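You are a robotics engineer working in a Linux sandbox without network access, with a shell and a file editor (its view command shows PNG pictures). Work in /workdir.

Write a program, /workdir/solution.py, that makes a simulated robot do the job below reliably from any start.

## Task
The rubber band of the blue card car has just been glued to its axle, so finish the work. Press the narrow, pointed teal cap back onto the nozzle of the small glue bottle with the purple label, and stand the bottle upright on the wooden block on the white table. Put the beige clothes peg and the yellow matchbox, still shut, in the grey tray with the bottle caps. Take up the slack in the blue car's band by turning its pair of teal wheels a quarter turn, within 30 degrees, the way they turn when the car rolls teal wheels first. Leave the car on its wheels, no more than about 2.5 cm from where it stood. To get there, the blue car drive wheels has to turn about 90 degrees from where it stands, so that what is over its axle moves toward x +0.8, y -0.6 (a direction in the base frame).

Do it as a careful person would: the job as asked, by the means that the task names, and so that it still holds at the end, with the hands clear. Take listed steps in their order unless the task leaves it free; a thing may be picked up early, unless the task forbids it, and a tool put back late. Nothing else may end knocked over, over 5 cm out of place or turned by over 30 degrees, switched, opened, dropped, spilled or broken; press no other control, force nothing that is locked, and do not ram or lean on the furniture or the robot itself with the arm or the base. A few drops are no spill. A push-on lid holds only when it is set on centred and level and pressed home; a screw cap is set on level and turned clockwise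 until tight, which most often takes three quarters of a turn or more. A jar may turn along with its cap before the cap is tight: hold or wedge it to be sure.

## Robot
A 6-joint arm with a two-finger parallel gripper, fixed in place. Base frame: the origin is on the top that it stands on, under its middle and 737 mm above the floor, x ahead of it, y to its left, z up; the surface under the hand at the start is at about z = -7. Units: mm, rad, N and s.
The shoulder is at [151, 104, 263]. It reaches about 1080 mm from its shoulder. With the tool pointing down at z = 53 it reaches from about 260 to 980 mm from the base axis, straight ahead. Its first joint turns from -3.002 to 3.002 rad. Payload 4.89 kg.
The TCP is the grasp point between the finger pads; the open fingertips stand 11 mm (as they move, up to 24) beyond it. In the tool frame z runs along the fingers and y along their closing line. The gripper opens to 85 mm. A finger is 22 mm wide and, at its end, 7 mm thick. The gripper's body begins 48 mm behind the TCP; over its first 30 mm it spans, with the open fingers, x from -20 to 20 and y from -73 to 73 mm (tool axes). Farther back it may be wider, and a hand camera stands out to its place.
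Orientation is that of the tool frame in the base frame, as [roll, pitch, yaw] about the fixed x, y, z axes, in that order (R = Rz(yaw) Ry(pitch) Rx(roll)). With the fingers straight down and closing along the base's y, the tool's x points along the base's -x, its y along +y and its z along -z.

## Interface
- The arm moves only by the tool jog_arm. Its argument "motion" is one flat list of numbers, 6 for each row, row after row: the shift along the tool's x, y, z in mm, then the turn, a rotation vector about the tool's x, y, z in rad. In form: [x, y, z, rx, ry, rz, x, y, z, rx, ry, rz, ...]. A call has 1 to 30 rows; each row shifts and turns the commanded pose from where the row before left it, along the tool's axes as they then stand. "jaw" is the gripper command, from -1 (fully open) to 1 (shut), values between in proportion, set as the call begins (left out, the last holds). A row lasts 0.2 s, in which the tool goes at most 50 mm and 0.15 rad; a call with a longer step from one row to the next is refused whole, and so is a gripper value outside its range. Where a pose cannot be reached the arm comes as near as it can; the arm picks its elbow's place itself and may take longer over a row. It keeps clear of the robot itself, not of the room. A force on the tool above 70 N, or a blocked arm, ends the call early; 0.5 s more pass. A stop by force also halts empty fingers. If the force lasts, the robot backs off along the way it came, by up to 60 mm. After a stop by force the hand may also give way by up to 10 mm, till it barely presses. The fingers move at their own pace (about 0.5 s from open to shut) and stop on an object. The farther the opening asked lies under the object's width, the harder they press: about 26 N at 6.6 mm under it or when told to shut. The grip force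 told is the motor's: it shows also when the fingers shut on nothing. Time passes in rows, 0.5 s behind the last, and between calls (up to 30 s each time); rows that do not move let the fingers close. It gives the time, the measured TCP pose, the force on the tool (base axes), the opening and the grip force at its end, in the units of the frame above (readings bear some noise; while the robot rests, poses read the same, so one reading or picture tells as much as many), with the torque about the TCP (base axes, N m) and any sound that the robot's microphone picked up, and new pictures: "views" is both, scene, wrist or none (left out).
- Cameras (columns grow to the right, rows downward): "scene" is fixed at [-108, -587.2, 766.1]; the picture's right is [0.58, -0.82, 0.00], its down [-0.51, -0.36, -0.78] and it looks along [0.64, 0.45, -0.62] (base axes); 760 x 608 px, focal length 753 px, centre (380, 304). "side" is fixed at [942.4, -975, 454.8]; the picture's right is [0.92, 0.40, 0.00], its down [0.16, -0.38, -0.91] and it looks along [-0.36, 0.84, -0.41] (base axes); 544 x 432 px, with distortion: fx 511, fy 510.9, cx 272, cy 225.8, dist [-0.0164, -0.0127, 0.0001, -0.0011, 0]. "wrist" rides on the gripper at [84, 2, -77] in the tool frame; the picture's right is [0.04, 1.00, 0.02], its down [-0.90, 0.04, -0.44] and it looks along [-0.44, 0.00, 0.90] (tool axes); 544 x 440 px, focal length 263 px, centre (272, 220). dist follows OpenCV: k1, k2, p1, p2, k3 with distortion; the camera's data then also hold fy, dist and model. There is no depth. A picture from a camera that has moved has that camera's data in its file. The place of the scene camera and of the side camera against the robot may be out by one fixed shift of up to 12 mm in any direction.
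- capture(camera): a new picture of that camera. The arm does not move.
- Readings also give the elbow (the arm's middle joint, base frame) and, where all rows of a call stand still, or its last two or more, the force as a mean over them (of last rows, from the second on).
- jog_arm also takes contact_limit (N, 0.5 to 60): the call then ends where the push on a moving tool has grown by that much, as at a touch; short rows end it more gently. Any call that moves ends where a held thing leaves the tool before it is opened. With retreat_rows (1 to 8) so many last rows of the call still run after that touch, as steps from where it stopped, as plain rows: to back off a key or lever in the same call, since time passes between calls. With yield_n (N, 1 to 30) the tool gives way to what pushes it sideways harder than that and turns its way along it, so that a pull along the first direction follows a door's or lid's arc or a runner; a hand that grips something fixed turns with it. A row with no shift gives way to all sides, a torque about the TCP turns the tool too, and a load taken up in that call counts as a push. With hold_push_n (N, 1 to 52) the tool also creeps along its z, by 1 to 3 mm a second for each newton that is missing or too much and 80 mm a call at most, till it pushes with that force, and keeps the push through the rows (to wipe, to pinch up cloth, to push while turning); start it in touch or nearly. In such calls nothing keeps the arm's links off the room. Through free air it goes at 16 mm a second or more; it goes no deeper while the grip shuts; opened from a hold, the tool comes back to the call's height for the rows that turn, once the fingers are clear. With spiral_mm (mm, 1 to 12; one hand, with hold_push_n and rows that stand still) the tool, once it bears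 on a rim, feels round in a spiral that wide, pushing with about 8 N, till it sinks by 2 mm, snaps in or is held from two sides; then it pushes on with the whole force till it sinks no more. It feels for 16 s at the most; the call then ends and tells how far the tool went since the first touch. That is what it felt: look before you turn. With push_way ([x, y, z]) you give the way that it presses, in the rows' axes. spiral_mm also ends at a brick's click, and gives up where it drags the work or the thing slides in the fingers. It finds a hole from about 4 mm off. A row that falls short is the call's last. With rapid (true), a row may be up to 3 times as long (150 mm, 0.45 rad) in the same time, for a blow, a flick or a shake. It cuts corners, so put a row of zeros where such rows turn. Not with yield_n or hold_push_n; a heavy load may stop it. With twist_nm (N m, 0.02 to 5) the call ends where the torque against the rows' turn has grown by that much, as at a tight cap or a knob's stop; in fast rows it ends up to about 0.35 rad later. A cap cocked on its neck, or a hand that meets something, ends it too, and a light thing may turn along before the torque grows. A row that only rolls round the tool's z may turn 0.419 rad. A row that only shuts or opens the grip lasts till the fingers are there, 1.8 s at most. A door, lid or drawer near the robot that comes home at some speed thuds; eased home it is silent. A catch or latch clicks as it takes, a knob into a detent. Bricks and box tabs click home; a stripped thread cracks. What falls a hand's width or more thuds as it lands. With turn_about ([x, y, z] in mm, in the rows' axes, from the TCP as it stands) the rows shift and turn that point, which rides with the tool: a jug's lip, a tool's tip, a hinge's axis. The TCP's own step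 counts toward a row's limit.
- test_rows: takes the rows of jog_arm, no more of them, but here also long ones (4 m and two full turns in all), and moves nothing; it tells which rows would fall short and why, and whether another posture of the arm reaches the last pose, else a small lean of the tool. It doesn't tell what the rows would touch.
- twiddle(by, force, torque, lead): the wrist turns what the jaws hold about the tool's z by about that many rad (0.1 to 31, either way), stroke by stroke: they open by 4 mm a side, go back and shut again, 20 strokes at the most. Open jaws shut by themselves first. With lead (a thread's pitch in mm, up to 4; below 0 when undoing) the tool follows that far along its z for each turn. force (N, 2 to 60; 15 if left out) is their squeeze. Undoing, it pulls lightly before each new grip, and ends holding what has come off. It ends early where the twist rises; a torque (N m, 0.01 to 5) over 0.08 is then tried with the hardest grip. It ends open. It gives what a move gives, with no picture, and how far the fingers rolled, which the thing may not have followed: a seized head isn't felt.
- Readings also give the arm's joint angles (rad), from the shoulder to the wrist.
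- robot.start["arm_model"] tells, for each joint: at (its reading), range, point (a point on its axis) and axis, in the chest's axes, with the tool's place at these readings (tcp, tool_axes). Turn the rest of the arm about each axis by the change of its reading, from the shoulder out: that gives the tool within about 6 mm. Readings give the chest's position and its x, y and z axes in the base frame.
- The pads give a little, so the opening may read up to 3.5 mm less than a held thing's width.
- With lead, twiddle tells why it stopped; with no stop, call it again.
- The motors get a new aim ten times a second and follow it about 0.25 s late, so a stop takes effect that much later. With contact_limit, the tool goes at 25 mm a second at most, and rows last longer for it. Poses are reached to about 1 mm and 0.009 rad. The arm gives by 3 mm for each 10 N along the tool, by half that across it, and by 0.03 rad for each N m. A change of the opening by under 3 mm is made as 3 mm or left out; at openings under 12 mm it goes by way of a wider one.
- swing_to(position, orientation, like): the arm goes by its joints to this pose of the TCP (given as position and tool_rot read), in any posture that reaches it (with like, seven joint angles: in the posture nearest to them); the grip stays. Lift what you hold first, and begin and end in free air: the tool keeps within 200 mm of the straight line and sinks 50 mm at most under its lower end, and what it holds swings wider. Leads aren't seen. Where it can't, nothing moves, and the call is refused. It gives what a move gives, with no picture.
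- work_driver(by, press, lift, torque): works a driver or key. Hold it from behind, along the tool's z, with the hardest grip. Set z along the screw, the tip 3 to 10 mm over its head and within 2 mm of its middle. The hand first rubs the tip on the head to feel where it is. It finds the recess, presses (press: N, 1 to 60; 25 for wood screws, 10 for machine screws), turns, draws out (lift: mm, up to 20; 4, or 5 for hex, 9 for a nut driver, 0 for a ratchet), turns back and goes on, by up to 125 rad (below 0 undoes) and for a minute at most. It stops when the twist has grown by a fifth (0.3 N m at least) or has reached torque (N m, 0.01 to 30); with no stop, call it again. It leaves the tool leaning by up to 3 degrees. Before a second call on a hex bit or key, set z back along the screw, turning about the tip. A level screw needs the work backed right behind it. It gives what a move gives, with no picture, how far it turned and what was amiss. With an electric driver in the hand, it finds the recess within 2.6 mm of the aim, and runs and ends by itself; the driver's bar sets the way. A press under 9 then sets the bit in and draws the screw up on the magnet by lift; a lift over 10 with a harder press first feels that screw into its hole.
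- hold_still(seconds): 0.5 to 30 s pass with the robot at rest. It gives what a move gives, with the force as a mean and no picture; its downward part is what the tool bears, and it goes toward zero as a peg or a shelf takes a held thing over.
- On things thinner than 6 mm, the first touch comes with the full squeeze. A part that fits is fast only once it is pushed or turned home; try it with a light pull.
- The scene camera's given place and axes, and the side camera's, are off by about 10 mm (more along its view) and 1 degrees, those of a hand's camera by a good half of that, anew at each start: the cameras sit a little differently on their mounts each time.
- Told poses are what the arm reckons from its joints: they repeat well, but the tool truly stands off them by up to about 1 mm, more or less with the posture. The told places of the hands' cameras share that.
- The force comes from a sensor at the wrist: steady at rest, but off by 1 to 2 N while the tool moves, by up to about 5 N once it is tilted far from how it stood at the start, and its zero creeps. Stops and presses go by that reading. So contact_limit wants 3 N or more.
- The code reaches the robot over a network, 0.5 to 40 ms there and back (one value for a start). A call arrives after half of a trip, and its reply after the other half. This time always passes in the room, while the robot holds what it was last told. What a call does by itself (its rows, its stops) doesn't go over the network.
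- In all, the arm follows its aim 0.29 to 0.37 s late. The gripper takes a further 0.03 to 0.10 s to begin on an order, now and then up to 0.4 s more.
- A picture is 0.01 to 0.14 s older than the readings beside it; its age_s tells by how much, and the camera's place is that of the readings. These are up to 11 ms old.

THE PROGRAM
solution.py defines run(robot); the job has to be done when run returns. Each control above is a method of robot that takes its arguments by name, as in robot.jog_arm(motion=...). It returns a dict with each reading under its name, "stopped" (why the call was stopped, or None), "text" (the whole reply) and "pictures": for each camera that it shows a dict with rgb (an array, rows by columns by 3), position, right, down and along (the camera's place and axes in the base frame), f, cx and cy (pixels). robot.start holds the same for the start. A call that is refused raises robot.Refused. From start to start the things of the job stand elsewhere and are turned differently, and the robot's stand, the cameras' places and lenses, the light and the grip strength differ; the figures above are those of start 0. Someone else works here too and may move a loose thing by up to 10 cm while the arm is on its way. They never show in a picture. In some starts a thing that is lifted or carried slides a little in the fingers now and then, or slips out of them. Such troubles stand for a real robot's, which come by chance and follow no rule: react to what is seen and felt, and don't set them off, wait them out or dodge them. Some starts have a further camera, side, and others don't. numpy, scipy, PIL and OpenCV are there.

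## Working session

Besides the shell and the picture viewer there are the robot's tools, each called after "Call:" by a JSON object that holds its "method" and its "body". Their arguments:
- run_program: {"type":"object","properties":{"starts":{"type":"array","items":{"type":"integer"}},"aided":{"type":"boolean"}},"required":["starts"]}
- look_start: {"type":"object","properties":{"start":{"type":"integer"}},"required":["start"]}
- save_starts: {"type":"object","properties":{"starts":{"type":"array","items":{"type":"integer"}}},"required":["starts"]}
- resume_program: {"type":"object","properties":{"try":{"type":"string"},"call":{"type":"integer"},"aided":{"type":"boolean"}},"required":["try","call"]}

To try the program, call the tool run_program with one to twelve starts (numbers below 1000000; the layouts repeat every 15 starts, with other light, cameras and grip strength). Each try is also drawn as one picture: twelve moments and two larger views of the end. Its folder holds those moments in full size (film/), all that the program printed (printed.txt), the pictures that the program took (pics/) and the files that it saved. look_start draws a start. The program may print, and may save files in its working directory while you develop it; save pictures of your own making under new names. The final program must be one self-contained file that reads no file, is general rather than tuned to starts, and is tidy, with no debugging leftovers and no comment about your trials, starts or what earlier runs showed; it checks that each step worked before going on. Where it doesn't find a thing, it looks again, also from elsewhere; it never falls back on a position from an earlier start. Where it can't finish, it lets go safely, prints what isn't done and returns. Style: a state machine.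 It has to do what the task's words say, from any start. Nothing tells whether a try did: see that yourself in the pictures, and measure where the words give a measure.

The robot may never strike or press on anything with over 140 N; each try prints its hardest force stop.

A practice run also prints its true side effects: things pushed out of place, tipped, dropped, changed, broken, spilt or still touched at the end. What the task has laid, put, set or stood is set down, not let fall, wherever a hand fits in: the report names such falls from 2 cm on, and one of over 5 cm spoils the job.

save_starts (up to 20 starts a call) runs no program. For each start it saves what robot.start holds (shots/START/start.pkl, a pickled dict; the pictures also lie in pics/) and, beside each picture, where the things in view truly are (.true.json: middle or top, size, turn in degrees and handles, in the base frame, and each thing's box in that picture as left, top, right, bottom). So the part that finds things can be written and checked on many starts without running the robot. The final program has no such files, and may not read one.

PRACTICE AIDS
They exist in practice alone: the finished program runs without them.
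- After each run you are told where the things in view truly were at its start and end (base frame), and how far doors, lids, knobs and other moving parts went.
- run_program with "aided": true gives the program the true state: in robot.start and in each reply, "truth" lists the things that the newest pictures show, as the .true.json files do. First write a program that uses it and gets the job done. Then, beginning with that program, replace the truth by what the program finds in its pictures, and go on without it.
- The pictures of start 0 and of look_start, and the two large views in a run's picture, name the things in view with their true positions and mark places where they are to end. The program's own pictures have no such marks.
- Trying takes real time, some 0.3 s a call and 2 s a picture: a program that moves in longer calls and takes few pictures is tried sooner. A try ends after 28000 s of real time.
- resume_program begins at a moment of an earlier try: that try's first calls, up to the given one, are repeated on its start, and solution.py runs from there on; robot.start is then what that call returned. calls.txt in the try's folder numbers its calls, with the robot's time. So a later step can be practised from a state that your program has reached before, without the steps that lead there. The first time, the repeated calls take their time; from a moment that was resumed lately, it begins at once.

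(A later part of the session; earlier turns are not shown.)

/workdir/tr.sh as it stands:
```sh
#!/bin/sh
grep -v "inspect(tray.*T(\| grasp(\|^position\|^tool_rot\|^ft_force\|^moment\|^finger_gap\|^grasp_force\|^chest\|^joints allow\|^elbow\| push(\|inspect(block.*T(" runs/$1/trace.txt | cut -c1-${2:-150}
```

Call:
{"method": "run_program", "body": {"starts": [61,62,64,67,72], "aided": true}}

```text
start 61: the program ran to its end; ended at 475 s after 247 calls; force stops 0; side effects: none; picture: runs/023_start61/film.png
truly, at the start (base frame, mm): instant glue bottle middle [329.0, -340.0, 29.0], turned -114.0 degrees; wooden block top top [505.0, -427.0, 18.0], turned -37.0 degrees; beige clothes peg middle [533.0, -129.0, 2.0], turned -169.0 degrees; cap tray middle [323.0, 388.0, 7.0], turned 117.0 degrees; matchbox middle [711.0, -437.0, 4.0], turned 16.0 degrees; blue car drive wheels middle [449.0, -111.0, 11.0], turned to 0.0 degrees (shut 0.0, open 360.0); rubber band middle [670.0, -111.0, -2.0]; jaw of the beige clothes peg middle [529.0, -121.0, 2.0], turned to -0.0 degrees (shut 0.0, open 20.0); rubber band middle [708.0, -159.0, -2.0]; matchstick middle [540.0, -223.0, -2.0], turned -43.0 degrees; rubber band middle [437.0, -96.0, 13.0]; yellow car front wheels middle [790.0, -61.0, 11.0], turned to -0.0 degrees (shut 0.0, open 360.0); glue gun switch middle [867.0, -268.0, 94.0], slid to 0.0 (shut 0.0, open 12.0); rubber band car middle [819.0, -85.0, 13.0], turned -43.0 degrees; matchstick middle [589.0, -310.0, -2.0], turned -99.0 degrees; rubber band car middle [419.0, -87.0, 13.0], turned -43.0 degrees
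truly, at the end (base frame, mm): instant glue bottle middle [505.0, -427.0, 49.0], turned -74.0 degrees; wooden block top top [505.0, -427.0, 18.0], turned -37.0 degrees; beige clothes peg middle [313.0, 415.0, 5.0], turned -162.0 degrees; cap tray middle [323.0, 388.0, 7.0], turned 117.0 degrees; matchbox middle [331.0, 360.0, 8.0], turned 20.0 degrees; blue car drive wheels middle [464.0, -125.0, 11.0], turned to 90.7 degrees (shut 0.0, open 360.0); rubber band car middle [434.0, -100.0, 13.0], turned -42.0 degrees; rubber band middle [452.0, -110.0, 13.0]; blue car front wheels middle [405.0, -76.0, 11.0], turned to 50.1 degrees (shut 0.0, open 360.0); matchstick middle [540.0, -223.0, -2.0], turned -43.0 degrees; matchstick middle [468.0, -297.0, -2.0], turned -67.0 degrees; pierced orange bottle cap middle [403.0, 112.0, 3.0], turned -45.0 degrees; rubber band middle [670.0, -111.0, -2.0]; wheel and axle middle [331.0, 117.0, 28.0], turned -43.0 degrees; matchstick middle [589.0, -310.0, -2.0], turned -99.0 degrees; pierced green bottle cap middle [451.0, 168.0, 3.0], turned -13.0 degrees
truly, parts that move: blue car drive wheels turns from 0 (shut) to 360 (open) degrees: 0 at the start, -2.3 to 91.7 on the way, 90.7 at the end; jaw of the beige clothes peg turns from 0 (shut) to 20 (open) degrees: -0 at the start, -0 to -0 on the way, -0 at the end; yellow car front wheels turns from 0 (shut) to 360 (open) degrees: -0 at the start, -0 to -0 on the way, -0 at the end; glue gun switch slides from 0 (shut) to 12 (open) mm: 0 at the start, 0 to 0 on the way, 0 at the end; blue car front wheels turns from 0 (shut) to 360 (open) degrees: 0 at the start, -0.4 to 54.3 on the way, 50.1 at the end; matchbox tray slides from 0 (shut) to 41 (open) mm: 0 at the start, 0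 to 0 on the way, 0 at the end; glue gun trigger slides from 0 (shut) to 10 (open) mm: -0 at the start, -0 to -0 on the way, -0 at the end; jaw of the red clothes peg turns from 0 (shut) to 20 (open) degrees: -0 at the start, -0 to -0 on the way, -0 at the end
1 -1.0
#247 The job is done.
#247 cpu 61 pics 60

start 62: the program ran to its end; ended at 512 s after 254 calls; force stops 0; side effects: none; picture: runs/023_start62/film.png
truly, at the start (base frame, mm): instant glue bottle middle [330.0, -398.0, 26.0], turned 92.0 degrees; wooden block top top [631.0, -528.0, 14.0], turned -36.0 degrees; beige clothes peg middle [620.0, -383.0, -2.0], turned 19.0 degrees; cap tray middle [487.0, 292.0, 3.0], turned -37.0 degrees; matchbox middle [655.0, -251.0, 1.0], turned 122.0 degrees; blue car drive wheels middle [572.0, -209.0, 7.0], turned to -0.0 degrees (shut 0.0, open 360.0); instant glue cap middle [437.0, -357.0, 7.0], turned -95.0 degrees
truly, at the end (base frame, mm): instant glue bottle middle [631.0, -527.0, 46.0], turned 81.0 degrees; wooden block top top [631.0, -528.0, 14.0], turned -36.0 degrees; beige clothes peg middle [461.0, 307.0, 2.0], turned 129.0 degrees; cap tray middle [487.0, 292.0, 3.0], turned -37.0 degrees; matchbox middle [513.0, 276.0, 5.0], turned -149.0 degrees; blue car drive wheels middle [588.0, -223.0, 7.0], turned to 89.7 degrees (shut 0.0, open 360.0); rubber band car middle [557.0, -199.0, 9.0], turned -43.0 degrees; rubber band middle [575.0, -208.0, 10.0]; blue car front wheels middle [528.0, -174.0, 8.0], turned to 32.1 degrees (shut 0.0, open 360.0); pierced orange bottle cap middle [546.0, 17.0, -1.0], turned -89.0 degrees; rubber band middle [795.0, -208.0, -6.0]; wheel and axle middle [452.0, 22.0, 25.0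], turned -42.0 degrees; matchstick middle [664.0, -423.0, -5.0], turned 0.0 degrees; matchstick middle [768.0, -358.0, -5.0], turned -62.0 degrees; matchstick middle [660.0, -443.0, -5.0], turned -27.0 degrees; pierced green bottle cap middle [566.0, 70.0, -1.0], turned 15.0 degrees
truly, parts that move: blue car drive wheels turns from 0 (shut) to 360 (open) degrees: -0 at the start, -2.2 to 90 on the way, 89.7 at the end; blue car front wheels turns from 0 (shut) to 360 (open) degrees: -0 at the start, -0 to 32.5 on the way, 32.1 at the end; matchbox tray slides from 0 (shut) to 41 (open) mm: 0 at the start, 0 to 0 on the way, 0 at the end; jaw of the beige clothes peg turns from 0 (shut) to 20 (open) degrees: -0 at the start, -0 to -0 on the way, -0 at the end
0 0.5
#167 Could not put the peg in the tray: the peg has moved
#254 The job is done.
#254 cpu 72 pics 65

start 64: the program ran to its end; ended at 550 s after 269 calls; force stops 0; side effects: none; picture: runs/023_start64/film.png
truly, at the start (base frame, mm): instant glue bottle middle [694.0, 131.0, 27.0], turned -143.0 degrees; wooden block top top [891.0, 183.0, 15.0], turned 12.0 degrees; beige clothes peg middle [877.0, 504.0, -4.0], turned 99.0 degrees; cap tray middle [182.0, 666.0, 2.0], turned -171.0 degrees; matchbox middle [675.0, 346.0, -1.0], turned 1.0 degrees; blue car drive wheels middle [575.0, 376.0, 6.0], turned to 0.0 degrees (shut 0.0, open 360.0); instant glue cap middle [600.0, 151.0, 7.0], turned -52.0 degrees
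truly, at the end (base frame, mm): instant glue bottle middle [890.0, 184.0, 51.0], turned 145.0 degrees; wooden block top top [891.0, 183.0, 15.0], turned 12.0 degrees; beige clothes peg middle [216.0, 670.0, 0.0], turned 1.0 degrees; cap tray middle [182.0, 666.0, 2.0], turned -171.0 degrees; matchbox middle [145.0, 661.0, 3.0], turned 9.0 degrees; blue car drive wheels middle [596.0, 379.0, 6.0], turned to 80.2 degrees (shut 0.0, open 360.0); rubber band car middle [552.0, 371.0, 9.0], turned 6.0 degrees; rubber band middle [574.0, 379.0, 9.0]; blue car front wheels middle [508.0, 364.0, 7.0], turned to -1.0 degrees (shut 0.0, open 360.0); matchstick middle [761.0, 348.0, -8.0], turned -1.0 degrees; pierced orange bottle cap middle [358.0, 510.0, -3.0], turned -43.0 degrees; matchstick end middle [783.0, 348.0, -8.0], turned -1.0 degrees; matchstick middle [772.0, 270.0, -8.0], turned 25.0 degrees; rubber band middle [744.0, 566.0, -8.0]; wheel and axle middle [287.0, 449.0, 26.0], turned 6.0 degrees; matchstick middle [820.0, 327.0, -8.0], turned -18.0 degrees
truly, parts that move: blue car drive wheels turns from 0 (shut) to 360 (open) degrees: 0 at the start, -2.1 to 81 on the way, 80.2 at the end; blue car front wheels turns from 0 (shut) to 360 (open) degrees: 0 at the start, -1 to 0.3 on the way, -1 at the end; matchbox tray slides from 0 (shut) to 47 (open) mm: 0 at the start, 0 to 0 on the way, 0 at the end; jaw of the beige clothes peg turns from 0 (shut) to 20 (open) degrees: -0 at the start, -0 to -0 on the way, -0 at the end; glue gun switch slides from 0 (shut) to 14 (open) mm: 0 at the start, 0 to 0 on the way, 0 at the end; glue gun trigger slides from 0 (shut) to 12 (open) mm: -0 at the start, -0 to -0 on the way, -0 at the end; yellow car front wheels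 turns from 0 (shut) to 360 (open) degrees: -0 at the start, -0 to -0 on the way, -0 at the end
1 1.5
#269 The job is done.
#269 cpu 77 pics 63

start 67: the program ran to its end; ended at 643 s after 300 calls; force stops 0; side effects: none; picture: runs/023_start67/film.png
truly, at the start (base frame, mm): instant glue bottle middle [526.0, 106.0, 35.0], turned -11.0 degrees; wooden block top top [890.0, 42.0, 23.0], turned 5.0 degrees; beige clothes peg middle [923.0, 136.0, 5.0], turned -117.0 degrees; cap tray middle [238.0, 614.0, 10.0], turned 158.0 degrees; matchbox middle [851.0, 293.0, 7.0], turned 89.0 degrees; blue car drive wheels middle [609.0, 267.0, 15.0], turned to -0.0 degrees (shut 0.0, open 360.0); wheel and axle middle [332.0, 447.0, 34.0], turned 29.0 degrees; short card strip middle [249.0, 493.0, 0.0], turned -33.0 degrees; short card strip middle [231.0, 454.0, 0.0], turned 19.0 degrees; reed sleeve middle [260.0, 398.0, 3.0], turned 82.0 degrees; bottle cap middle [281.0, 558.0, 10.0], turned -2.0 degrees; wheel and axle middle [340.0, 373.0, 34.0], turned -1.0 degrees; reed sleeve middle [260.0, 368.0, 3.0], turned -115.0 degrees; pierced green bottle cap middle [402.0, 499.0, 6.0], turned 55.0 degrees; long card strip middle [177.0, 483.0, 0.0], turned 17.0 degrees; pierced orange bottle cap middle [407.0, 430.0, 6.0], turned -7.0 degrees
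truly, at the end (base frame, mm): instant glue bottle middle [890.0, 41.0, 58.0], turned -16.0 degrees; wooden block top top [891.0, 42.0, 23.0], turned 5.0 degrees; beige clothes peg middle [203.0, 618.0, 9.0], turned 149.0 degrees; cap tray middle [238.0, 614.0, 10.0], turned 158.0 degrees; matchbox middle [274.0, 598.0, 12.0], turned 158.0 degrees; blue car drive wheels middle [631.0, 267.0, 15.0], turned to 82.6 degrees (shut 0.0, open 360.0); rubber band car middle [587.0, 265.0, 17.0], turned -2.0 degrees; rubber band middle [610.0, 270.0, 17.0]; blue car front wheels middle [544.0, 264.0, 16.0], turned to 34.7 degrees (shut 0.0, open 360.0); matchstick middle [781.0, 229.0, 1.0], turned 1.0 degrees; matchstick middle [793.0, 199.0, 1.0], turned -68.0 degrees; pierced orange bottle cap middle [407.0, 430.0, 6.0], turned -7.0 degrees; rubber band middle [796.0, 430.0, 0.0]; matchstick middle [815.0, 140.0, 1.0], turned -7.0 degrees; wheel and axle middle [340.0, 373.0, 34.0], turned -1.0 degrees; pierced green bottle cap middle [402.0, 499.0, 6.0], turned 55.0 degrees
truly, parts that move: blue car drive wheels turns from 0 (shut) to 360 (open) degrees: -0 at the start, -0 to 85 on the way, 82.6 at the end; blue car front wheels turns from 0 (shut) to 360 (open) degrees: -0 at the start, -0 to 36.9 on the way, 34.7 at the end; matchbox tray slides from 0 (shut) to 46 (open) mm: 0 at the start, 0 to 0 on the way, 0 at the end; jaw of the beige clothes peg turns from 0 (shut) to 20 (open) degrees: -0 at the start, -0 to -0 on the way, -0 at the end; glue gun switch slides from 0 (shut) to 14 (open) mm: 0 at the start, 0 to 0 on the way, 0 at the end
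1 0.0
#102 Could not stand the bottle on the block: the fingers met something beside the bottle
#121 Could not stand the bottle on the block: the fingers met something beside the bottle
#139 Could not stand the bottle on the block: the bottle has moved
#300 Not done: stand the bottle on the block
#300 cpu 90 pics 85

start 72: the program ran to its end; ended at 503 s after 249 calls; force stops 0; side effects: none; picture: runs/023_start72/film.png
truly, at the start (base frame, mm): instant glue bottle middle [465.0, 38.0, 25.0], turned 66.0 degrees; wooden block top top [845.0, -55.0, 14.0], turned -1.0 degrees; beige clothes peg middle [699.0, 201.0, -3.0], turned 100.0 degrees; cap tray middle [212.0, 514.0, 2.0], turned 166.0 degrees; matchbox middle [998.0, 128.0, 0.0], turned -165.0 degrees; blue car drive wheels middle [604.0, 176.0, 6.0], turned to -0.0 degrees (shut 0.0, open 360.0); blue car front wheels middle [524.0, 181.0, 7.0], turned to -0.0 degrees (shut 0.0, open 360.0); rubber band car middle [564.0, 178.0, 8.0], turned -7.0 degrees; card offcut middle [354.0, 147.0, -7.0], turned 91.0 degrees; wheel and axle middle [365.0, 296.0, 24.0], turned -7.0 degrees; card offcut middle [311.0, 216.0, -7.0], turned 51.0 degrees; pierced orange bottle cap middle [435.0, 339.0, -2.0], turned -51.0 degrees; reed sleeve middle [290.0, 298.0, -5.0], turned -83.0 degrees; wheel and axle middle [363.0, 365.0, 24.0], turned 23.0 degrees; reed sleeve middle [294.0, 326.0, -5.0], turned -103.0 degrees; card offcut middle [227.0, 228.0, -7.0], turned 21.0 degrees
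truly, at the end (base frame, mm): instant glue bottle middle [844.0, -54.0, 46.0], turned 67.0 degrees; wooden block top top [845.0, -55.0, 14.0], turned -1.0 degrees; beige clothes peg middle [174.0, 522.0, 1.0], turned -14.0 degrees; cap tray middle [212.0, 514.0, 2.0], turned 166.0 degrees; matchbox middle [248.0, 510.0, 3.0], turned -97.0 degrees; blue car drive wheels middle [625.0, 175.0, 6.0], turned to 87.5 degrees (shut 0.0, open 360.0); rubber band car middle [585.0, 177.0, 8.0], turned -6.0 degrees; rubber band middle [606.0, 180.0, 9.0]; blue car front wheels middle [545.0, 180.0, 7.0], turned to -0.2 degrees (shut 0.0, open 360.0); matchstick middle [752.0, 91.0, -7.0], turned 26.0 degrees; matchstick middle [727.0, 31.0, -7.0], turned -52.0 degrees; pierced orange bottle cap middle [435.0, 339.0, -2.0], turned -51.0 degrees; rubber band middle [790.0, 311.0, -7.0]; matchstick end middle [739.0, 15.0, -7.0], turned -52.0 degrees; matchstick middle [815.0, 124.0, -7.0], turned -2.0 degrees; wheel and axle middle [365.0, 296.0, 24.0], turned -7.0 degrees
truly, parts that move: blue car drive wheels turns from 0 (shut) to 360 (open) degrees: -0 at the start, -1.1 to 88.7 on the way, 87.5 at the end; blue car front wheels turns from 0 (shut) to 360 (open) degrees: -0 at the start, -0.2 to -0 on the way, -0.2 at the end; jaw of the beige clothes peg turns from 0 (shut) to 20 (open) degrees: -0 at the start, -0 to -0 on the way, -0 at the end; matchbox tray slides from 0 (shut) to 42 (open) mm: 0 at the start, 0 to 0 on the way, 0 at the end; yellow car front wheels turns from 0 (shut) to 360 (open) degrees: -0 at the start, -0 to -0 on the way, -0 at the end; glue gun switch slides from 0 (shut) to 13 (open) mm: 0 at the start, 0 to 0 on the way, 0 at the end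; glue gun trigger slides from 0 (shut) to 11 (open) mm: -0 at the start, -0 to -0 on the way, -0 at the end; jaw of the red clothes peg turns from 0 (shut) to 20 (open) degrees: -0 at the start, -0 to -0 on the way, -0 at the end
1 -1.5
#249 The job is done.
#249 cpu 68 pics 63
```

```bash
cd /workdir && ls && wc -l src/*.py && cat build.sh && cat src/x_debug.py && ./tr.sh 023_start67 170 | head -150
```

```text
build.sh
dev.py
ed.py
exp_grip.py
exp_knock.py
lib0.py
mont.py
old_collect.py
pics
replay.py
runs
shots
solution.py
src
start0
t_cal.py
t_caps.py
t_car.py
t_carpic.py
t_col.py
t_err.py
t_fin.py
t_find.py
t_h.py
t_in.py
t_lab.py
t_label.py
t_one.py
t_plan.py
t_room.py
t_shape.py
t_tone.py
t_tray.py
t_tray2.py
t_wall.py
tab.py
tr.sh
trays.py
v
  234 src/a_arm.py
  199 src/b_view.py
  112 src/c_fit.py
  315 src/d_things.py
  119 src/e_room.py
  405 src/f_worker.py
  303 src/g_job.py
   63 src/x_debug.py
 1750 total
#!/bin/sh
# build.sh [final]
cd /workdir
cat src/[a-w]_*.py > solution.py
[ "$1" = final ] || cat src/x_debug.py >> solution.py
python3 -c "import ast;ast.parse(open('solution.py').read())" && wc -l solution.py


# ======== dev only
import sys, pickle, time, traceback
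np.set_printoptions(precision=1, suppress=True, linewidth=170)
_LOG=[]; _D=[0]; _TAG=['']; _TR=open('trace.txt','w'); _JG=open('jogs.txt','w'); _print=print; _N=[0]
def print(*a):
    s=' '.join(map(str,a))
    if s.startswith('Could') and not isinstance(sys.exc_info()[1],Setback): s+=traceback.format_exc()[-700:]
    _TR.write(s+'\n'); _TR.flush()
    if s.startswith(('Could','Not done','The job','Traceback','cpu')): _print(s if 'File' in s else f"#{_N[0]} "+s.replace('a move was stopped: stopped in','').split(';')[0])
def _f(x):
    if isinstance(x,Thing): return f"T({x.foot} y{np.degrees(wrap(x.yaw)):.0f} s{x.scale:.3f} m{x.misfit:.2f}{' FALLEN' if x.fallen else ''} w{x.size[1]:.1f})"
    if isinstance(x,Pose): return f"P({x.point} y{np.degrees(wrap(x.yaw)):.0f} p{x.pitch:.2f})"
    if isinstance(x,Load): return f"L({x.kind} g{x.gap:.1f})"
    if isinstance(x,(tuple,list)): return '('+', '.join(_f(y) for y in x)+')'
    if isinstance(x,dict): return '{'+', '.join(k+':'+_f(y) for k,y in x.items())+'}'
    if isinstance(x,(float,np.floating)): return f"{x:.2f}"
    return str(x)
def _wrap(cls,name,pre=False):
    f=getattr(cls,name)
    def g(self,*a,**k):
        if pre: print('  '*_D[0]+f"[{self.arm.reading['t']:.0f} #{_N[0]}] {name}{_f(a)}")
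        if name=='inspect': _TAG[0]=a[0]
        if name=='confirm_unmoved': _TAG[0]='check '+a[0]
        _D[0]+=pre
        try: r=f(self,*a,**k)
        finally:
            _D[0]-=pre
            if name in('inspect','confirm_unmoved'): _TAG[0]=''
        if not pre and name!='confirm_unmoved': print('  '*_D[0]+f"[{self.arm.reading['t']:.0f}|{len(_LOG)}] {name}{_f(a) if name!='plan_grasp' else ''} -> {_f(r)}"+(f" at {self.arm.point} F{self.arm.force} g{self.arm.gap:.1f} {self.arm.sounds if name=='press_cap' else ''}" if name in('touch_down','grasp','release','press_cap') else ''))
        return r
    setattr(cls,name,g)
for _n in ('inspect','plan_grasp','grasp','touch_down','feel_table','spot_in_tray','push','press_cap','cap_is_fast','confirm_unmoved'): _wrap(Job,_n)
for _n in ('survey','seat_cap','stand_bottle','stow','wind','draw_closer','set_aside','let_go'): _wrap(Job,_n,True)
_cap=Job.capture
def _capture(self,camera='wrist'):
    v=_cap(self,camera)
    _LOG.append(dict(tag=_TAG[0],cam=camera,pic=v.picture,p=self.arm.point,R=self.arm.axes,gap=self.arm.gap,truth=_LAST[0].get('truth'),t=self.arm.reading['t'],clear=np.packbits(v.clear)))
    return v
Job.capture=_capture
_mv=Arm.move
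def _move(self,*p,**k):
    try: return _mv(self,*p,**k)
    except Setback: print('MOVE',_f(p[-1]),_f(self.pose),self.reading['text'][:900]); raise
Arm.move=_move
_LAST=[{}]
class _Spy:
    def __init__(s,r): s.r=r; s.start=r.start; s.Refused=r.Refused
    def capture(s,**k): _N[0]+=1; _LAST[0]=s.r.capture(**k); return _LAST[0]
    def jog_arm(s,**k):
        _N[0]+=1; r=s.r.jog_arm(**k)
        _JG.write(f"#{_N[0]} t{r['t']} p{r['position']} r{r['tool_rot']} F{r.get('mean force',r['ft_force'])} M{r['moment']} g{r['finger_gap']} {r['grasp_force']} {[l for l in r['text'].splitlines() if l.startswith('heard')] or ''} {(r['stopped'] or '')[:50]}\n".replace(', ',',')); _JG.flush()
        return r
    def __getattr__(s,n): return getattr(s.r,n)
def run(robot):
    Job.ATTEMPTS=4
    job=Job(_Spy(robot)); t=time.process_time()
    try: job.run()
    except Exception: print(traceback.format_exc())
    print('cpu',round(time.process_time()-t),'pics',len(_LOG))
    pickle.dump(dict(robot.start),open('start.pkl','wb')); pickle.dump(_LOG,open('log.pkl','wb')); np.save('mount.npy',job.mount)
    if job.room: pickle.dump(dict(table=job.room.table,wall=job.room.wall,hub=job.hub,h=job.room.heights(job.room.grid,30.).astype(np.uint8)),open('room.pkl','wb'))
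[0 #0] survey()
  [45|10] touch_down(P([567.7 377.8  20.3] y24 p0.00)) -> 2.90 at [568.1 378.1  23.2] F[ 0.4 -0.1  0.5] g0.0 
  [47|10] feel_table() -> -1.10
[76 #32] seat_cap()
  [100|18] inspect(bottle, [525.8 105.8  -1.1]) -> T([525.6 105.5  -1.1] y0 s1.057 m0.47 w23.2)
  [107|20] inspect(cap, [592.4  54.5  -1.1]) -> T([592.   54.7  -1.1] y0 s1.043 m0.39 w16.7)
  [107|20] plan_grasp -> (-1.97, (P([592.   54.7  27. ] y-15 p0.00), 36.68, 16.68))
  [135|22] touch_down(P([525.8 105.5  72.4] y-4 p-0.00)) -> 4.39 at [525.7 105.4  76.8] F[0.2 0.1 0.5] g16.0 
[145|22] touch_down(P([525.6 105.5 103.3] y-3 p0.00)) -> -3.38 at [525.8 105.8  99.9] F[-0.1  0.   0.4] g0.0 
[153|22] press_cap() -> State.STAND_BOTTLE at [525.5 105.9 140.3] F[-0.4  0.3 -0.2] g0.0 ['heard: snap']
[160|24] inspect(bottle, [525.6 105.5  -1.1]) -> T([525.  103.3  -1. ] y0 s1.072 m0.64 w23.6)
[170 #80] stand_bottle()
  [186|28] inspect(bottle, [525.  103.3  -1. ]) -> T([533.6 152.4  -1. ] y78 s1.087 m0.96 FALLEN w23.9)
  [192|30] inspect(bottle, [533.6 152.4  -1. ]) -> T([533.2 152.3  -1. ] y80 s1.078 m0.91 FALLEN w23.7)
  [192|30] plan_grasp -> (29.83, (P([534.7 160.8  22.8] y80 p-1.05), 41.71, 23.71))
  [207|33] plan_grasp -> (33.22, (P([535.4 164.7  22.8] y80 p-1.05), 41.71, 23.71))
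Could not stand the bottle on the block: the fingers met something beside the bottle
[214 #102] let_go()
[216 #103] stand_bottle()
  [233|38] inspect(bottle, [533.2 152.3  -1. ]) -> T([533.5 152.5  -1. ] y80 s1.087 m0.94 FALLEN w23.9)
  [233|38] plan_grasp -> (33.83, (P([535.  160.9  22.8] y80 p-1.05), 41.91, 23.91))
  [248|41] plan_grasp -> (40.03, (P([535.6 164.9  22.8] y80 p-1.05), 41.91, 23.91))
Could not stand the bottle on the block: the fingers met something beside the bottle
[255 #121] let_go()
[258 #122] stand_bottle()
  [275|46] inspect(bottle, [533.5 152.5  -1. ]) -> T([532.7 152.2  -0.9] y79 s1.076 m1.02 FALLEN w23.7)
  [275|46] plan_grasp -> (27.80, (P([532.3 149.9  27.7] y-101 p0.42), 41.68, 23.68))
  [289|49] plan_grasp -> (27.80, (P([532.3 149.9  27.7] y-101 p0.42), 41.68, 23.68))
Could not stand the bottle on the block: the bottle has moved
[298 #139] let_go()
[300 #140] stand_bottle()
  [317|54] inspect(bottle, [532.7 152.2  -0.9]) -> T([532.7 152.   -1. ] y80 s1.081 m1.01 FALLEN w23.8)
  [317|54] plan_grasp -> (28.37, (P([532.3 149.7  27.6] y-100 p0.42), 41.77, 23.77))
  [328|57] plan_grasp -> (28.37, (P([532.3 149.7  27.6] y-100 p0.42), 41.77, 23.77))
  [345 #163] set_aside()
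    [355|58] touch_down(P([530.4 121.3  33. ] y-100 p-1.15)) -> 0.94 at [530.6 121.5  33.9] F[-0.2 -0.3  0.9] g22.8 
  [367|60] inspect(bottle, [533.5 138.4  -0. ]) -> T([533.4 138.1  -1. ] y0 s1.066 m0.62 w23.4)
  [367|60] plan_grasp -> (-2.00, (P([533.4 138.1  36.7] y0 p0.00), 43.44, 23.44))
  [390|62] touch_down(P([890.   42.3  59.2] y-6 p0.00)) -> 0.17 at [890.   41.8  59.4] F[ 0.1 -0.2  0.3] g22.8 
[393 #188] stow(peg)
  [405|64] spot_in_tray(L(matchbox g38.5)) -> ([267.5 598.7   2.9], 1.05, -1.50)
  [461|66] spot_in_tray(L(matchbox g38.5)) -> ([269.3 597.5   2.9], 1.84, 8.09)
  [483|68] inspect(peg, [916.6 141.9  -1.1]) -> T([918.8 137.5  -1.1] y-116 s1.063 m0.89 w16.2)
  [483|68] plan_grasp -> (-1.19, (P([916.6 133.   25.7] y-116 p0.00), 34.16, 16.16))
  [497|69] spot_in_tray(L(peg g16.3)) -> ([204.8 623.    2.9], 2.62, 3.50)
  [519|70] touch_down(P([200.2 625.6  29.6] y150 p-0.00)) -> 0.28 at [199.9 625.2  29.9] F[-0.7  0.5  1. ] g16.3 
[521 #243] stow(peg)
[528 #247] stow(matchbox)
  [536|74] spot_in_tray(L(matchbox g38.5)) -> ([273.6 598.5   2.9], 2.75, 5.89)
  [554|76] inspect(matchbox, [849.3 292.1  -1.1]) -> T([850.  292.9  -1.2] y89 s1.035 m0.82 w38.3)
  [554|76] plan_grasp -> (-1.39, (P([850.  292.9  24.4] y89 p0.00), 56.31, 38.31))
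  [568|77] spot_in_tray(L(matchbox g38.4)) -> ([273.6 598.5   2.9], 2.75, 5.89)
  [586|78] touch_down(P([273.5 598.6  28.5] y158 p0.00)) -> 0.17 at [273.7 598.2  28.7] F[-0.2  0.6  1.8] g38.4 
[589 #271] stow(matchbox)
[596 #275] wind()
  [608|82] inspect(car, [565.3 265.9  -1.1]) -> T([565.7 266.2  -1.1] y-1 s1.023 m0.64 w43.0)
  [608|82] plan_grasp -> (-1.72, (P([571.7 266.1  28.4] y-1 p0.00), 60.95, 42.95))
[634 #295] wind()
  [641|85] inspect(car, [586.7 265.8  -1.3]) -> T([586.7 265.7  -1.1] y-1 s1.027 m0.59 w43.1)
[641 #299] let_go()
Not done: stand the bottle on the block
cpu 90 pics 85
```

```bash
cd /workdir && cat src/f_worker.py
```

```text
# ---------------------------------------------------------------- skills

ROUND_KINDS, FLAT_KINDS = ("cap", "bottle"), ("peg", "matchbox")
WALL_MARGIN = 6.0
CAR_MARGIN = 130.0
CARRY_HEIGHT = 28.0
GENTLE_SQUEEZE = 15.0
PITCHES = np.arange(-7, 8) / 10
# Costs of a grasp from which it is worth looking round first, or shifting the thing.
CRAMPED, UNWIELDY = 7.0, 30.0
TIP_HEIGHTS = {"cap": 4.0, "bottle": 14.0, "peg": 2.8, "matchbox": 3.2, "car": 7.7}
RELEASE_SLACK = {"cap": 16.0, "bottle": 22.0, "peg": 9.0, "matchbox": 7.0, "car": 16.0}
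# Close looks: turn to either side of the arm, slant from the vertical, distance.
VANTAGES = {"bottle": (0.8, 0.85, 215), "cap": (0.9, 0.45, 225), "tray": (0.5, 0.35, 270)}
# The first pictures: turn from the arm's plane, camera height, pitch, distance back from the middle.
SURVEY_VIEWS = ((-1.7, 400, -0.15, 0), (-0.4, 400, 0.3, 0), (0.0, 400, -0.1, 0), (1.7, 400, -0.15, 0),
                (1.9, 400, 0.35, 0), (2.7, 300, -0.45, 0), (1.2, 240, -0.1, 100), (0.0, 220, 0.15, 130),
                (-1.2, 270, -0.6, 0), (-2.7, 240, 0.0, 110))


@dataclass(frozen=True)
class Load:
    """A thing in the fingers: its foot and outline in the tool frame, and the pitch that stands it upright."""
    kind: str
    foot: np.ndarray
    points: np.ndarray
    pitch: float
    gap: float

    @staticmethod
    def taken(kind, thing, pose, gap):
        """The closing fingers centre the thing and turn it parallel to themselves."""
        yaw = thing.yaw - wrap(thing.yaw - pose.yaw, np.pi / 2 if kind == "matchbox" else np.pi)
        across = pose.axes[:, 1]
        thing = replace(thing, yaw=yaw, foot=thing.foot + across * (across @ (pose.point - thing.foot)))
        foot, pitch = thing.foot, pose.pitch
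        if thing.fallen and kind in ROUND_KINDS:
            foot = foot + thing.size[2] / 2 * UP - thing.size[0] / 2 * heading(yaw)
            pitch += np.pi / 2 * np.cos(yaw - pose.yaw)
        return Load(kind, (foot - pose.point) @ pose.axes, (thing.hull() - pose.point) @ pose.axes, pitch, gap)

    def pose_for(self, foot, yaw):
        return Pose(foot, yaw, self.pitch).by_point(self.foot)


def grasp_options(kind, thing):
    """Ways to take a thing: how awkward each is, the pose, the opening before and the width gripped."""
    lowest = thing.foot[2] + TIP_HEIGHTS[kind]
    if kind in ROUND_KINDS and not thing.fallen:
        for yaw, pitch, slack in product(np.arange(24) * np.pi / 12, PITCHES, (20, 10)):
            pose = Pose.of_tips(thing.foot, lowest, thing.size[1], yaw, pitch)
            yield 12 * abs(pitch) - slack / 10, pose, thing.size[1] + slack, thing.size[1]
        return
    if kind in ROUND_KINDS:
        lowest = thing.foot[2] + 2.5
        stances = [(0.0, 0.0, pitch) for pitch in (-1.05, -1.15)] + [(np.pi, 0.0, pitch) for pitch in (0.52, 0.42)]
        offsets = (3.0,) if kind == "cap" else (-12.0, -8.0)
    else:
        turns = np.arange(0, 4, 1 if kind == "matchbox" else 2) * np.pi / 2
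        skews = {"peg": np.arange(-0.8, 0.81, 0.2), "matchbox": (-0.3, -0.15, 0.0, 0.15, 0.3)}.get(kind, (0.0,))
        stances = list(product(turns, skews, PITCHES))
        offsets = {"peg": (5.0, -3.0, 13.0, 21.0, -11.0), "matchbox": (0.0, 9.0, -9.0), "car": (6.0,)}[kind]
    for (turn, skew, pitch), offset, slack in product(stances, offsets, (18, 9)):
        lengthwise = abs(np.sin(turn)) > 0.5
        if lengthwise and offset or abs(offset * skew) > 8:
            continue
        width = thing.size[0 if lengthwise else 1]
        pose = Pose.of_tips(thing.foot + offset * heading(thing.yaw), lowest, width, thing.yaw + turn + skew, pitch)
        opening = width / np.cos(skew) + FINGER_WIDTH * abs(np.tan(skew)) + slack
        awkward = (12 * abs(pitch) + 10 * abs(skew) + 30 * skew ** 2 + 6 * lengthwise
                   + abs(offset - offsets[0]) / 5 - slack / 10)
        yield awkward, pose, min(opening, FULL_GAP), width


class Worker:
    """Looks for things, takes them and sets them down."""

    def __init__(self, robot):
        self.robot, self.arm = robot, Arm(robot)
        self.mount = np.zeros(6)
        self.camera = (np.array(robot.start["pictures"]["wrist"]["position"]) - self.arm.point) @ self.arm.axes
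        self.hub = at(self.arm.point, 0.0)
        self.room = None
        self.load = None
        self.overview = []
        self.close_views = {}
        self.missed_grasps = []
        self.setbacks = 0

    # Getting about

    def body(self, gap=None):
        """Tool-frame points of the hand and its load."""
        points = hand_points(self.arm.gap if gap is None else gap)
        return points if self.load is None else np.vstack([points, self.load.points])

    def ground(self):
        """The height at which each place of the room can be passed with room to spare."""
        return ndimage.maximum_filter(self.room.heights(self.room.grid, 68.0), 11) + self.room.table + 14

    def rise_over(self, ground, points):
        """How far each set of points has to rise to clear the ground."""
        return (ground[cells(self.room.grid, points)] - points[..., 2]).max(-1)

    def travel(self, goal, gap=None, within=2.0):
        """Go up, across and down: well above everything when empty; low and round the car with a load."""
        arm, room, start = self.arm, self.room, self.arm.pose
        body = self.body(max(arm.gap, gap or 0.0))
        least = room.table + (CARRY_HEIGHT if self.load else 125)
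        ground = np.maximum(self.ground(), least)
        margin = min(25.0, room.wall_gap(start.apply(body)), room.wall_gap(goal.apply(body))) - 3

        def route(*vias):
            legs = zip([start, *vias], [*vias, goal])
            poses = [start] + [pose for leg in legs for pose in arm.between(*leg, 30.0)]
            points = np.array([pose.apply(body) for pose in poses])
            if room.wall_gap(points).min() < margin:
                return np.inf, poses
            lift = self.rise_over(ground, points)
            heights = ndimage.maximum_filter1d(lift + [pose.point[2] for pose in poses], 3)
            heights = np.maximum(ndimage.grey_closing(heights, 5), min(start.point[2], goal.point[2]))
            risk = (np.maximum(points[..., 2].min(1) + lift - least - 15, 0).sum() / 15
                    + sum(max(CAR_MARGIN - apart(pose.point, self.hub), 0) for pose in poses) / 15)
            return len(poses) + risk * bool(self.load), [pose.at_height(z) for pose, z in zip(poses, heights)]

        routes = [route()]
        if routes[0][0] > len(routes[0][1]) + 4:
            halfway = routes[0][1][len(routes[0][1]) // 2]
            for place, like in product(level_grid(halfway.point, 300, 60, 0).reshape(-1, 3), (start, halfway, goal)):
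                via = replace(like, point=at(place, halfway.point[2]))
                if arm.reaches(via) and room.holds(place, self.hub):
                    routes.append(route(via))
            away = -room.wall[0] * 110
            routes.append(route(start.shifted(away), goal.shifted(away)))
        cost, poses = min(routes, key=lambda option: option[0])
        if not np.isfinite(cost):
            raise Setback("the wall is in the way")
        arm.move(*map(arm.within_reach, poses), goal, gap=gap, step=35.0 if self.load else 48.0, within=within)

    # Looking

    def capture(self, camera="wrist"):
        picture = self.robot.capture(camera=camera)["pictures"][camera]
        tool = (self.arm.point, self.arm.axes, self.arm.gap) if camera == "wrist" else None
        view = View(picture, tool, self.mount)
        if tool and self.load:
            view.clear = view.clear & ~morph(view.outline(self.arm.pose.apply(self.load.points)), cv2.MORPH_DILATE, 14)
        return view

    def view_from(self, place, yaw, pitch):
        """A picture with the hand camera high in the air at place."""
        self.arm.move(self.arm.within_reach(Pose(place, yaw, pitch).by_point(self.camera)), gap=FULL_GAP, within=40.0)
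        return self.capture()

    def look_at(self, aim, turn, slant, distance):
        """A picture of aim, from as near as may be to that side of the arm, slant and distance."""
        gap = None if self.load else FULL_GAP
        body, ground = self.body(gap), self.ground()
        changes = product(np.arange(-0.75, 0.76, 0.25), np.arange(-0.2, 0.71, 0.1), (0, 30, 60, 110, 180))
        for swing, lean, back in sorted(changes, key=lambda c: abs(c[0]) + 2.5 * abs(c[1]) + c[2] / 120):
            yaw = self.arm.outward(aim) + turn + swing
            place = aim + (distance + back) * turned(yaw, slant + lean)[:, 2]
            pose = Pose(place, yaw, slant + lean - 0.3).by_point(self.camera)
            points = pose.apply(body)
            if self.arm.reaches(pose) and self.room.wall_gap(points) > 25 and self.rise_over(ground, points) < 0:
                self.travel(pose, gap, within=40.0)
                return self.capture()
        return None

    def on_table(self, thing, view):
        """Whether a sighting has bare table round it, between the robot, the wall and the tray."""
        grid = level_grid(thing.foot, thing.size[0] / 2 + 45, 4.0, thing.foot[2])
        bare, seen = [view.sample(mask, grid)[~thing.covers(grid, 12.0)].sum() for mask in (view.bare, view.clear)]
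        return (bare > 0.35 * seen and 250 < apart(thing.foot, self.arm.pivot) < 1200
                and self.room.wall_gap(thing.foot[None]) > -40
                and bearing(thing.foot) < bearing(self.room.known.get("tray", thing).foot) + 0.15)

    def leads(self, kind):
        """Places where the thing might be, from ever more pictures."""
        def sighted(views):
            things = [(thing.misfit + view.grain(thing.foot) / 4 + 0.5 * thing.fallen, thing) for view in views
                      for thing in find(kind, [view], self.room.table, worst=2.6) if self.on_table(thing, view)]
            things = [(rank - 0.25 * sum(apart(thing.foot, other.foot) < 40 for _, other in things), thing)
                      for rank, thing in things]
            return [thing.foot for _, thing in sorted(things, key=lambda entry: entry[0])]

        if kind in self.room.known:
            yield self.room.known[kind].foot
        else:
            yield from sighted(self.overview)
        for centre, height in ((self.arm.point, 340), (self.hub, 400)):
            centre = centre - self.room.wall[0] * max(0.0, 260 - self.room.wall_gap(centre[None]))
            for turn in (0.0, 1.4, 2.7, -1.4, -2.7):
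                pose = Pose(at(centre, height), self.arm.outward(centre) + turn, 0.1).by_point(self.camera)
                self.travel(self.arm.within_reach(pose), None if self.load else FULL_GAP)
                yield from sighted([self.capture(), self.capture("scene")])

    def inspect(self, kind, lead):
        """Look at a place from several sides; gives the thing once two of the pictures agree on it."""
        room, tray = self.room, self.room.known.get("tray")
        level = room.table + TRAY_FLOOR * (kind != "tray" and tray is not None and tray.inset(lead) > 0)
        turn, slant, distance = VANTAGES.get(kind, (0.9, 0.3, 235))
        side = np.copysign(turn, wrap(self.arm.pose.yaw - self.arm.outward(self.arm.point)))
        views, found = [], []
        for way in (1, -1, 0, 1.8, -1.8):
            if found or len(views) > 1 and not any(find(kind, [view], level) for view in views):
                break
            view = self.look_at(lead + 10 * UP, way * side + 0.35 * np.sin(2.0 * self.setbacks), slant, distance)
            if view:
                found = [(thing, [other, view]) for other in views for thing in find(kind, [other, view], level)]
                views.append(view)
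        room.remove(kind)
        if found:
            room.known[kind], self.close_views[kind] = min(found, key=lambda entry: entry[0].misfit)
        room.update(views, room.known.get(kind))
        return room.known.get(kind)

    def locate(self, kind):
        """Find the thing and measure it from close by."""
        tried = []
        for lead in self.leads(kind):
            if any(apart(lead, place) < 45 for place in tried):
                continue
            tried.append(lead)
            for _ in range(3):
                thing = self.inspect(kind, lead)
                if thing is None:
                    break
                if apart(thing.foot, lead) < 35:
                    return thing
                lead = thing.foot
        raise Setback(f"the {kind} is nowhere to be seen")

    def confirm_unmoved(self, kind, z):
        """Check that the coloured patches which the thing showed at height z are still there."""
        thing = self.room.known[kind]
        grid = level_grid(thing.foot, 120, 1.0, z)
        vivid = np.all([view.sample(view.vividness, grid) > 0.22 for view in self.close_views[kind]], 0)
        core = morph(vivid & thing.covers(grid), cv2.MORPH_ERODE, 2)
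        view = self.capture()
        marks = core & ~morph(core, cv2.MORPH_ERODE, 3) & (view.sample(view.clear, grid) > 0.5)
        if marks.any() and np.mean(view.sample(view.vividness, grid)[marks] > 0.14) < 0.75:
            raise Setback(f"the {kind} has moved")

    # Handling

    def plan_grasp(self, kind, thing):
        """The least awkward and least cramped grasp: its cost, and its pose, opening and width."""
        around = Surroundings(self.room, thing.foot, ignore=kind)
        best_cost, best = np.inf, None
        for awkward, pose, opening, width in sorted(grasp_options(kind, thing), key=lambda option: option[0]):
            if awkward > best_cost:
                break
            if not (self.arm.reaches(pose) and self.arm.reaches(pose.shifted(45 * UP))):
                continue
            points = pose.apply(hand_points(opening))
            if self.room.wall_gap(points) < WALL_MARGIN:
                continue
            cost = (awkward + max(0.0, 12 - around.clearance(points)) ** 2 / 10
                    + 3 * (around.clearance(points - 3 * UP, litter=True) < 1)
                    + 0.3 * abs(wrap(pose.yaw - self.arm.outward(pose.point)))
                    + sum(4 * (apart(pose.point, other.point) < 6 and abs(wrap(pose.yaw - other.yaw)) < 0.3)
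                          for other in self.missed_grasps))
            if cost < best_cost:
                best_cost, best = cost, (pose, opening, width)
        return best_cost, best

    def draw_closer(self, kind, thing):
        """Bear lightly on a flat thing with the shut fingertips and slide it to a freer, nearer place."""
        arm, around, outward = self.arm, Surroundings(self.room, thing.foot, ignore=kind), self.arm.outward(thing.foot)

        def ease(swing):
            points = np.vstack([thing.hull() - drawn * heading(outward + swing) for drawn in (25, 40, 55, 70)])
            return min(around.clearance(points), 30) + min(around.clearance(points, litter=True), 8) - 8 * swing ** 2

        options = []
        for offset, swing, pitch in product((-14, 0, 14), np.arange(-4, 5) / 5, PITCHES[PITCHES >= 0]):
            lowest_edge = np.array([FINGER_WIDTH / 2 * np.sign(pitch), 0.0, tip_length(0.0)])
            place = at(thing.foot + offset * heading(thing.yaw), thing.top)
            pose = Pose(place, outward + swing, pitch).by_point(lowest_edge)
            points = pose.apply(hand_points(0.0))
            if arm.reaches(pose) and self.room.wall_gap(points) > WALL_MARGIN:
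                options.append((min(around.clearance(points), 12) - 10 * pitch - abs(swing) - abs(offset) / 7, pose))
        if options:
            pose = max(options, key=lambda option: option[0])[1]
            self.travel(arm.within_reach(pose.shifted(25 * UP)), gap=0.0)
            arm.move(pose.shifted(15 * UP), within=1.0)
            unloaded = arm.force[2]
            if np.isfinite(self.touch_down(pose, above=6.0)):
                arm.bear_down(unloaded + 3.0)
                arm.nudge(-70 * heading(outward + max(np.arange(-6, 7) / 5, key=ease)), step=3.0)
            self.withdraw(30.0)

    def grasp(self, kind, thing):
        """Shut the fingers on a thing that has just been located."""
        arm = self.arm
        cost, plan = self.plan_grasp(kind, thing)
        if cost > CRAMPED:
            views = [self.look_at(thing.foot + 50 * UP, turn, 0.2, 300) for turn in (-1.6, 0.0, 1.6)]
            self.room.update([view for view in views if view], thing)
            cost, plan = self.plan_grasp(kind, thing)
        if cost > UNWIELDY and kind in FLAT_KINDS:
            self.draw_closer(kind, thing)
            thing = self.locate(kind)
            _, plan = self.plan_grasp(kind, thing)
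        if plan is None:
            raise Setback(f"the {kind} is out of reach")
        pose, opening, width = plan
        above = max(thing.size[2] - TIP_HEIGHTS[kind], 10.0) + 22
        self.travel(arm.within_reach(pose.shifted(above * UP)), opening)
        self.confirm_unmoved(kind, thing.top - (12 if kind in ROUND_KINDS and not thing.fallen else 3))
        arm.move(pose.shifted((above - 10) * UP), within=0.9)
        self.missed_grasps.append(pose)
        if arm.feel_to(pose, limit=5.0) and arm.point[2] > pose.point[2] + 2:
            raise Setback(f"the fingers met something beside the {kind}")
        arm.move(pose, step=5.0, within=1.0)
        for gap in [*np.arange(opening - 7, width + 3, -7), *np.arange(width - 2.5, width - 14, -3.1)]:
            arm.set_gap(gap)
            if arm.squeeze > GENTLE_SQUEEZE:
                break
        if not width - 6.5 < arm.gap < width + 4.5:
            arm.set_gap(opening)
            raise Setback(f"the fingers did not get the {kind}")
        self.missed_grasps.pop()
        self.load = Load.taken(kind, thing, arm.pose, arm.gap)
        self.room.remove(kind)

    def load_lost(self):
        """Take up any slack in the grip, and tell whether the fingers then close past the load's width."""
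        if self.arm.squeeze < GENTLE_SQUEEZE / 2:
            self.arm.set_gap(self.arm.gap - 5)
        return self.arm.gap < self.load.gap - 4.5

    def confirm_held(self):
        if self.load_lost():
            raise Setback(f"the {self.load.kind} slipped out of the fingers")

    def touch_down(self, pose, above=12.0, below=5.0):
        """Lower the hand gently until it or its load touches. Gives how far above pose that was."""
        if (self.arm.feel_to(pose.shifted(above * UP))
                or self.arm.feel_to(pose.shifted(-below * UP), limit=3.0, step=1.2)):
            return self.arm.point[2] - pose.point[2]
        return -np.inf

    def release(self):
        """Open a little, note where the load stands and draw the fingers out upwards."""
        arm, load = self.arm, self.load
        points, foot = arm.pose.apply(load.points), arm.pose.apply(load.foot)
        size = np.ptp(points @ turned(arm.pose.yaw), axis=0)
        self.room.known[load.kind] = Thing(foot, arm.pose.yaw, size, 1.0, 0.0)
        self.load = None
        arm.set_gap(load.gap + RELEASE_SLACK[load.kind])
        self.withdraw(points[:, 2].max() + 40 - arm.point[2])

    def withdraw(self, rise):
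        halfway, goal = [self.arm.pose.shifted(part * rise * UP) for part in (0.5, 1.0)]
        straight = [halfway] if self.arm.reaches(halfway, spare=0.0) else []
        self.arm.move(*straight, self.arm.within_reach(goal), step=12.0)

    def set_down(self, foot, yaw, leeway, onto=None):
        """Carry the load to a place, feel that it rests there and let go."""
        pose = self.load.pose_for(foot, yaw)
        self.travel(pose.shifted(26 * UP))
        self.confirm_held()
        if onto:
            self.confirm_unmoved(*onto)
        self.arm.move(pose.shifted(22 * UP), within=0.9)
        if not -np.inf < self.touch_down(pose) < leeway:
            raise Setback(f"the {self.load.kind} did not come to rest where it should")
        self.confirm_held()
        self.release()

    def set_aside(self):
        """Stand the load on a free part of the table where it is easy to take again."""
        arm, room = self.arm, self.room
        around = Surroundings(room, self.hub, half=520, cell=2.0)
        places = level_grid(self.hub, 400, 16, room.table).reshape(-1, 3)
        places = np.array([place for place in places if room.holds(place, self.hub) and room.wall_gap(place[None]) > 150
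                           and apart(place, self.hub) > CAR_MARGIN
                           and arm.reaches(Pose(place + 60 * UP, arm.outward(place)), spare=60.0)])
        options = []
        for yaw in arm.pose.yaw + np.arange(-5, 7) * np.pi / 6:
            pose = self.load.pose_for(np.zeros(3), yaw)
            points = pose.apply(self.body(self.load.gap + 12)) + places[:, None]
            costs = (np.linalg.norm(places - arm.point, axis=1) / 30 + abs(wrap(yaw - arm.pose.yaw))
                     - np.minimum(around.clearance(points), 45) - np.minimum(around.clearance(points, True), 15))
            options += [(cost, place, yaw) for cost, place in zip(costs, places)]
        for _, place, yaw in sorted(options, key=lambda option: option[0]):
            if arm.reaches(self.load.pose_for(place, yaw), spare=30.0):
                return self.set_down(place, yaw, leeway=22.0)
        raise Setback("there is no free place on the table")

    def let_go(self):
        """After a setback: put down what is held and get clear."""
        arm = self.arm
        if self.load:
            arm.jog([[0.0] * 6] * 3)
            if self.load_lost():
                self.room.known[self.load.kind] = Thing(at(arm.point, self.room.table), 0.0, np.ones(3), 1.0, 0.0)
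                self.load = None
        self.withdraw(25.0 if self.load else max(self.room.table + 130 - arm.point[2], 10.0))
        if self.load:
            self.set_aside()
```

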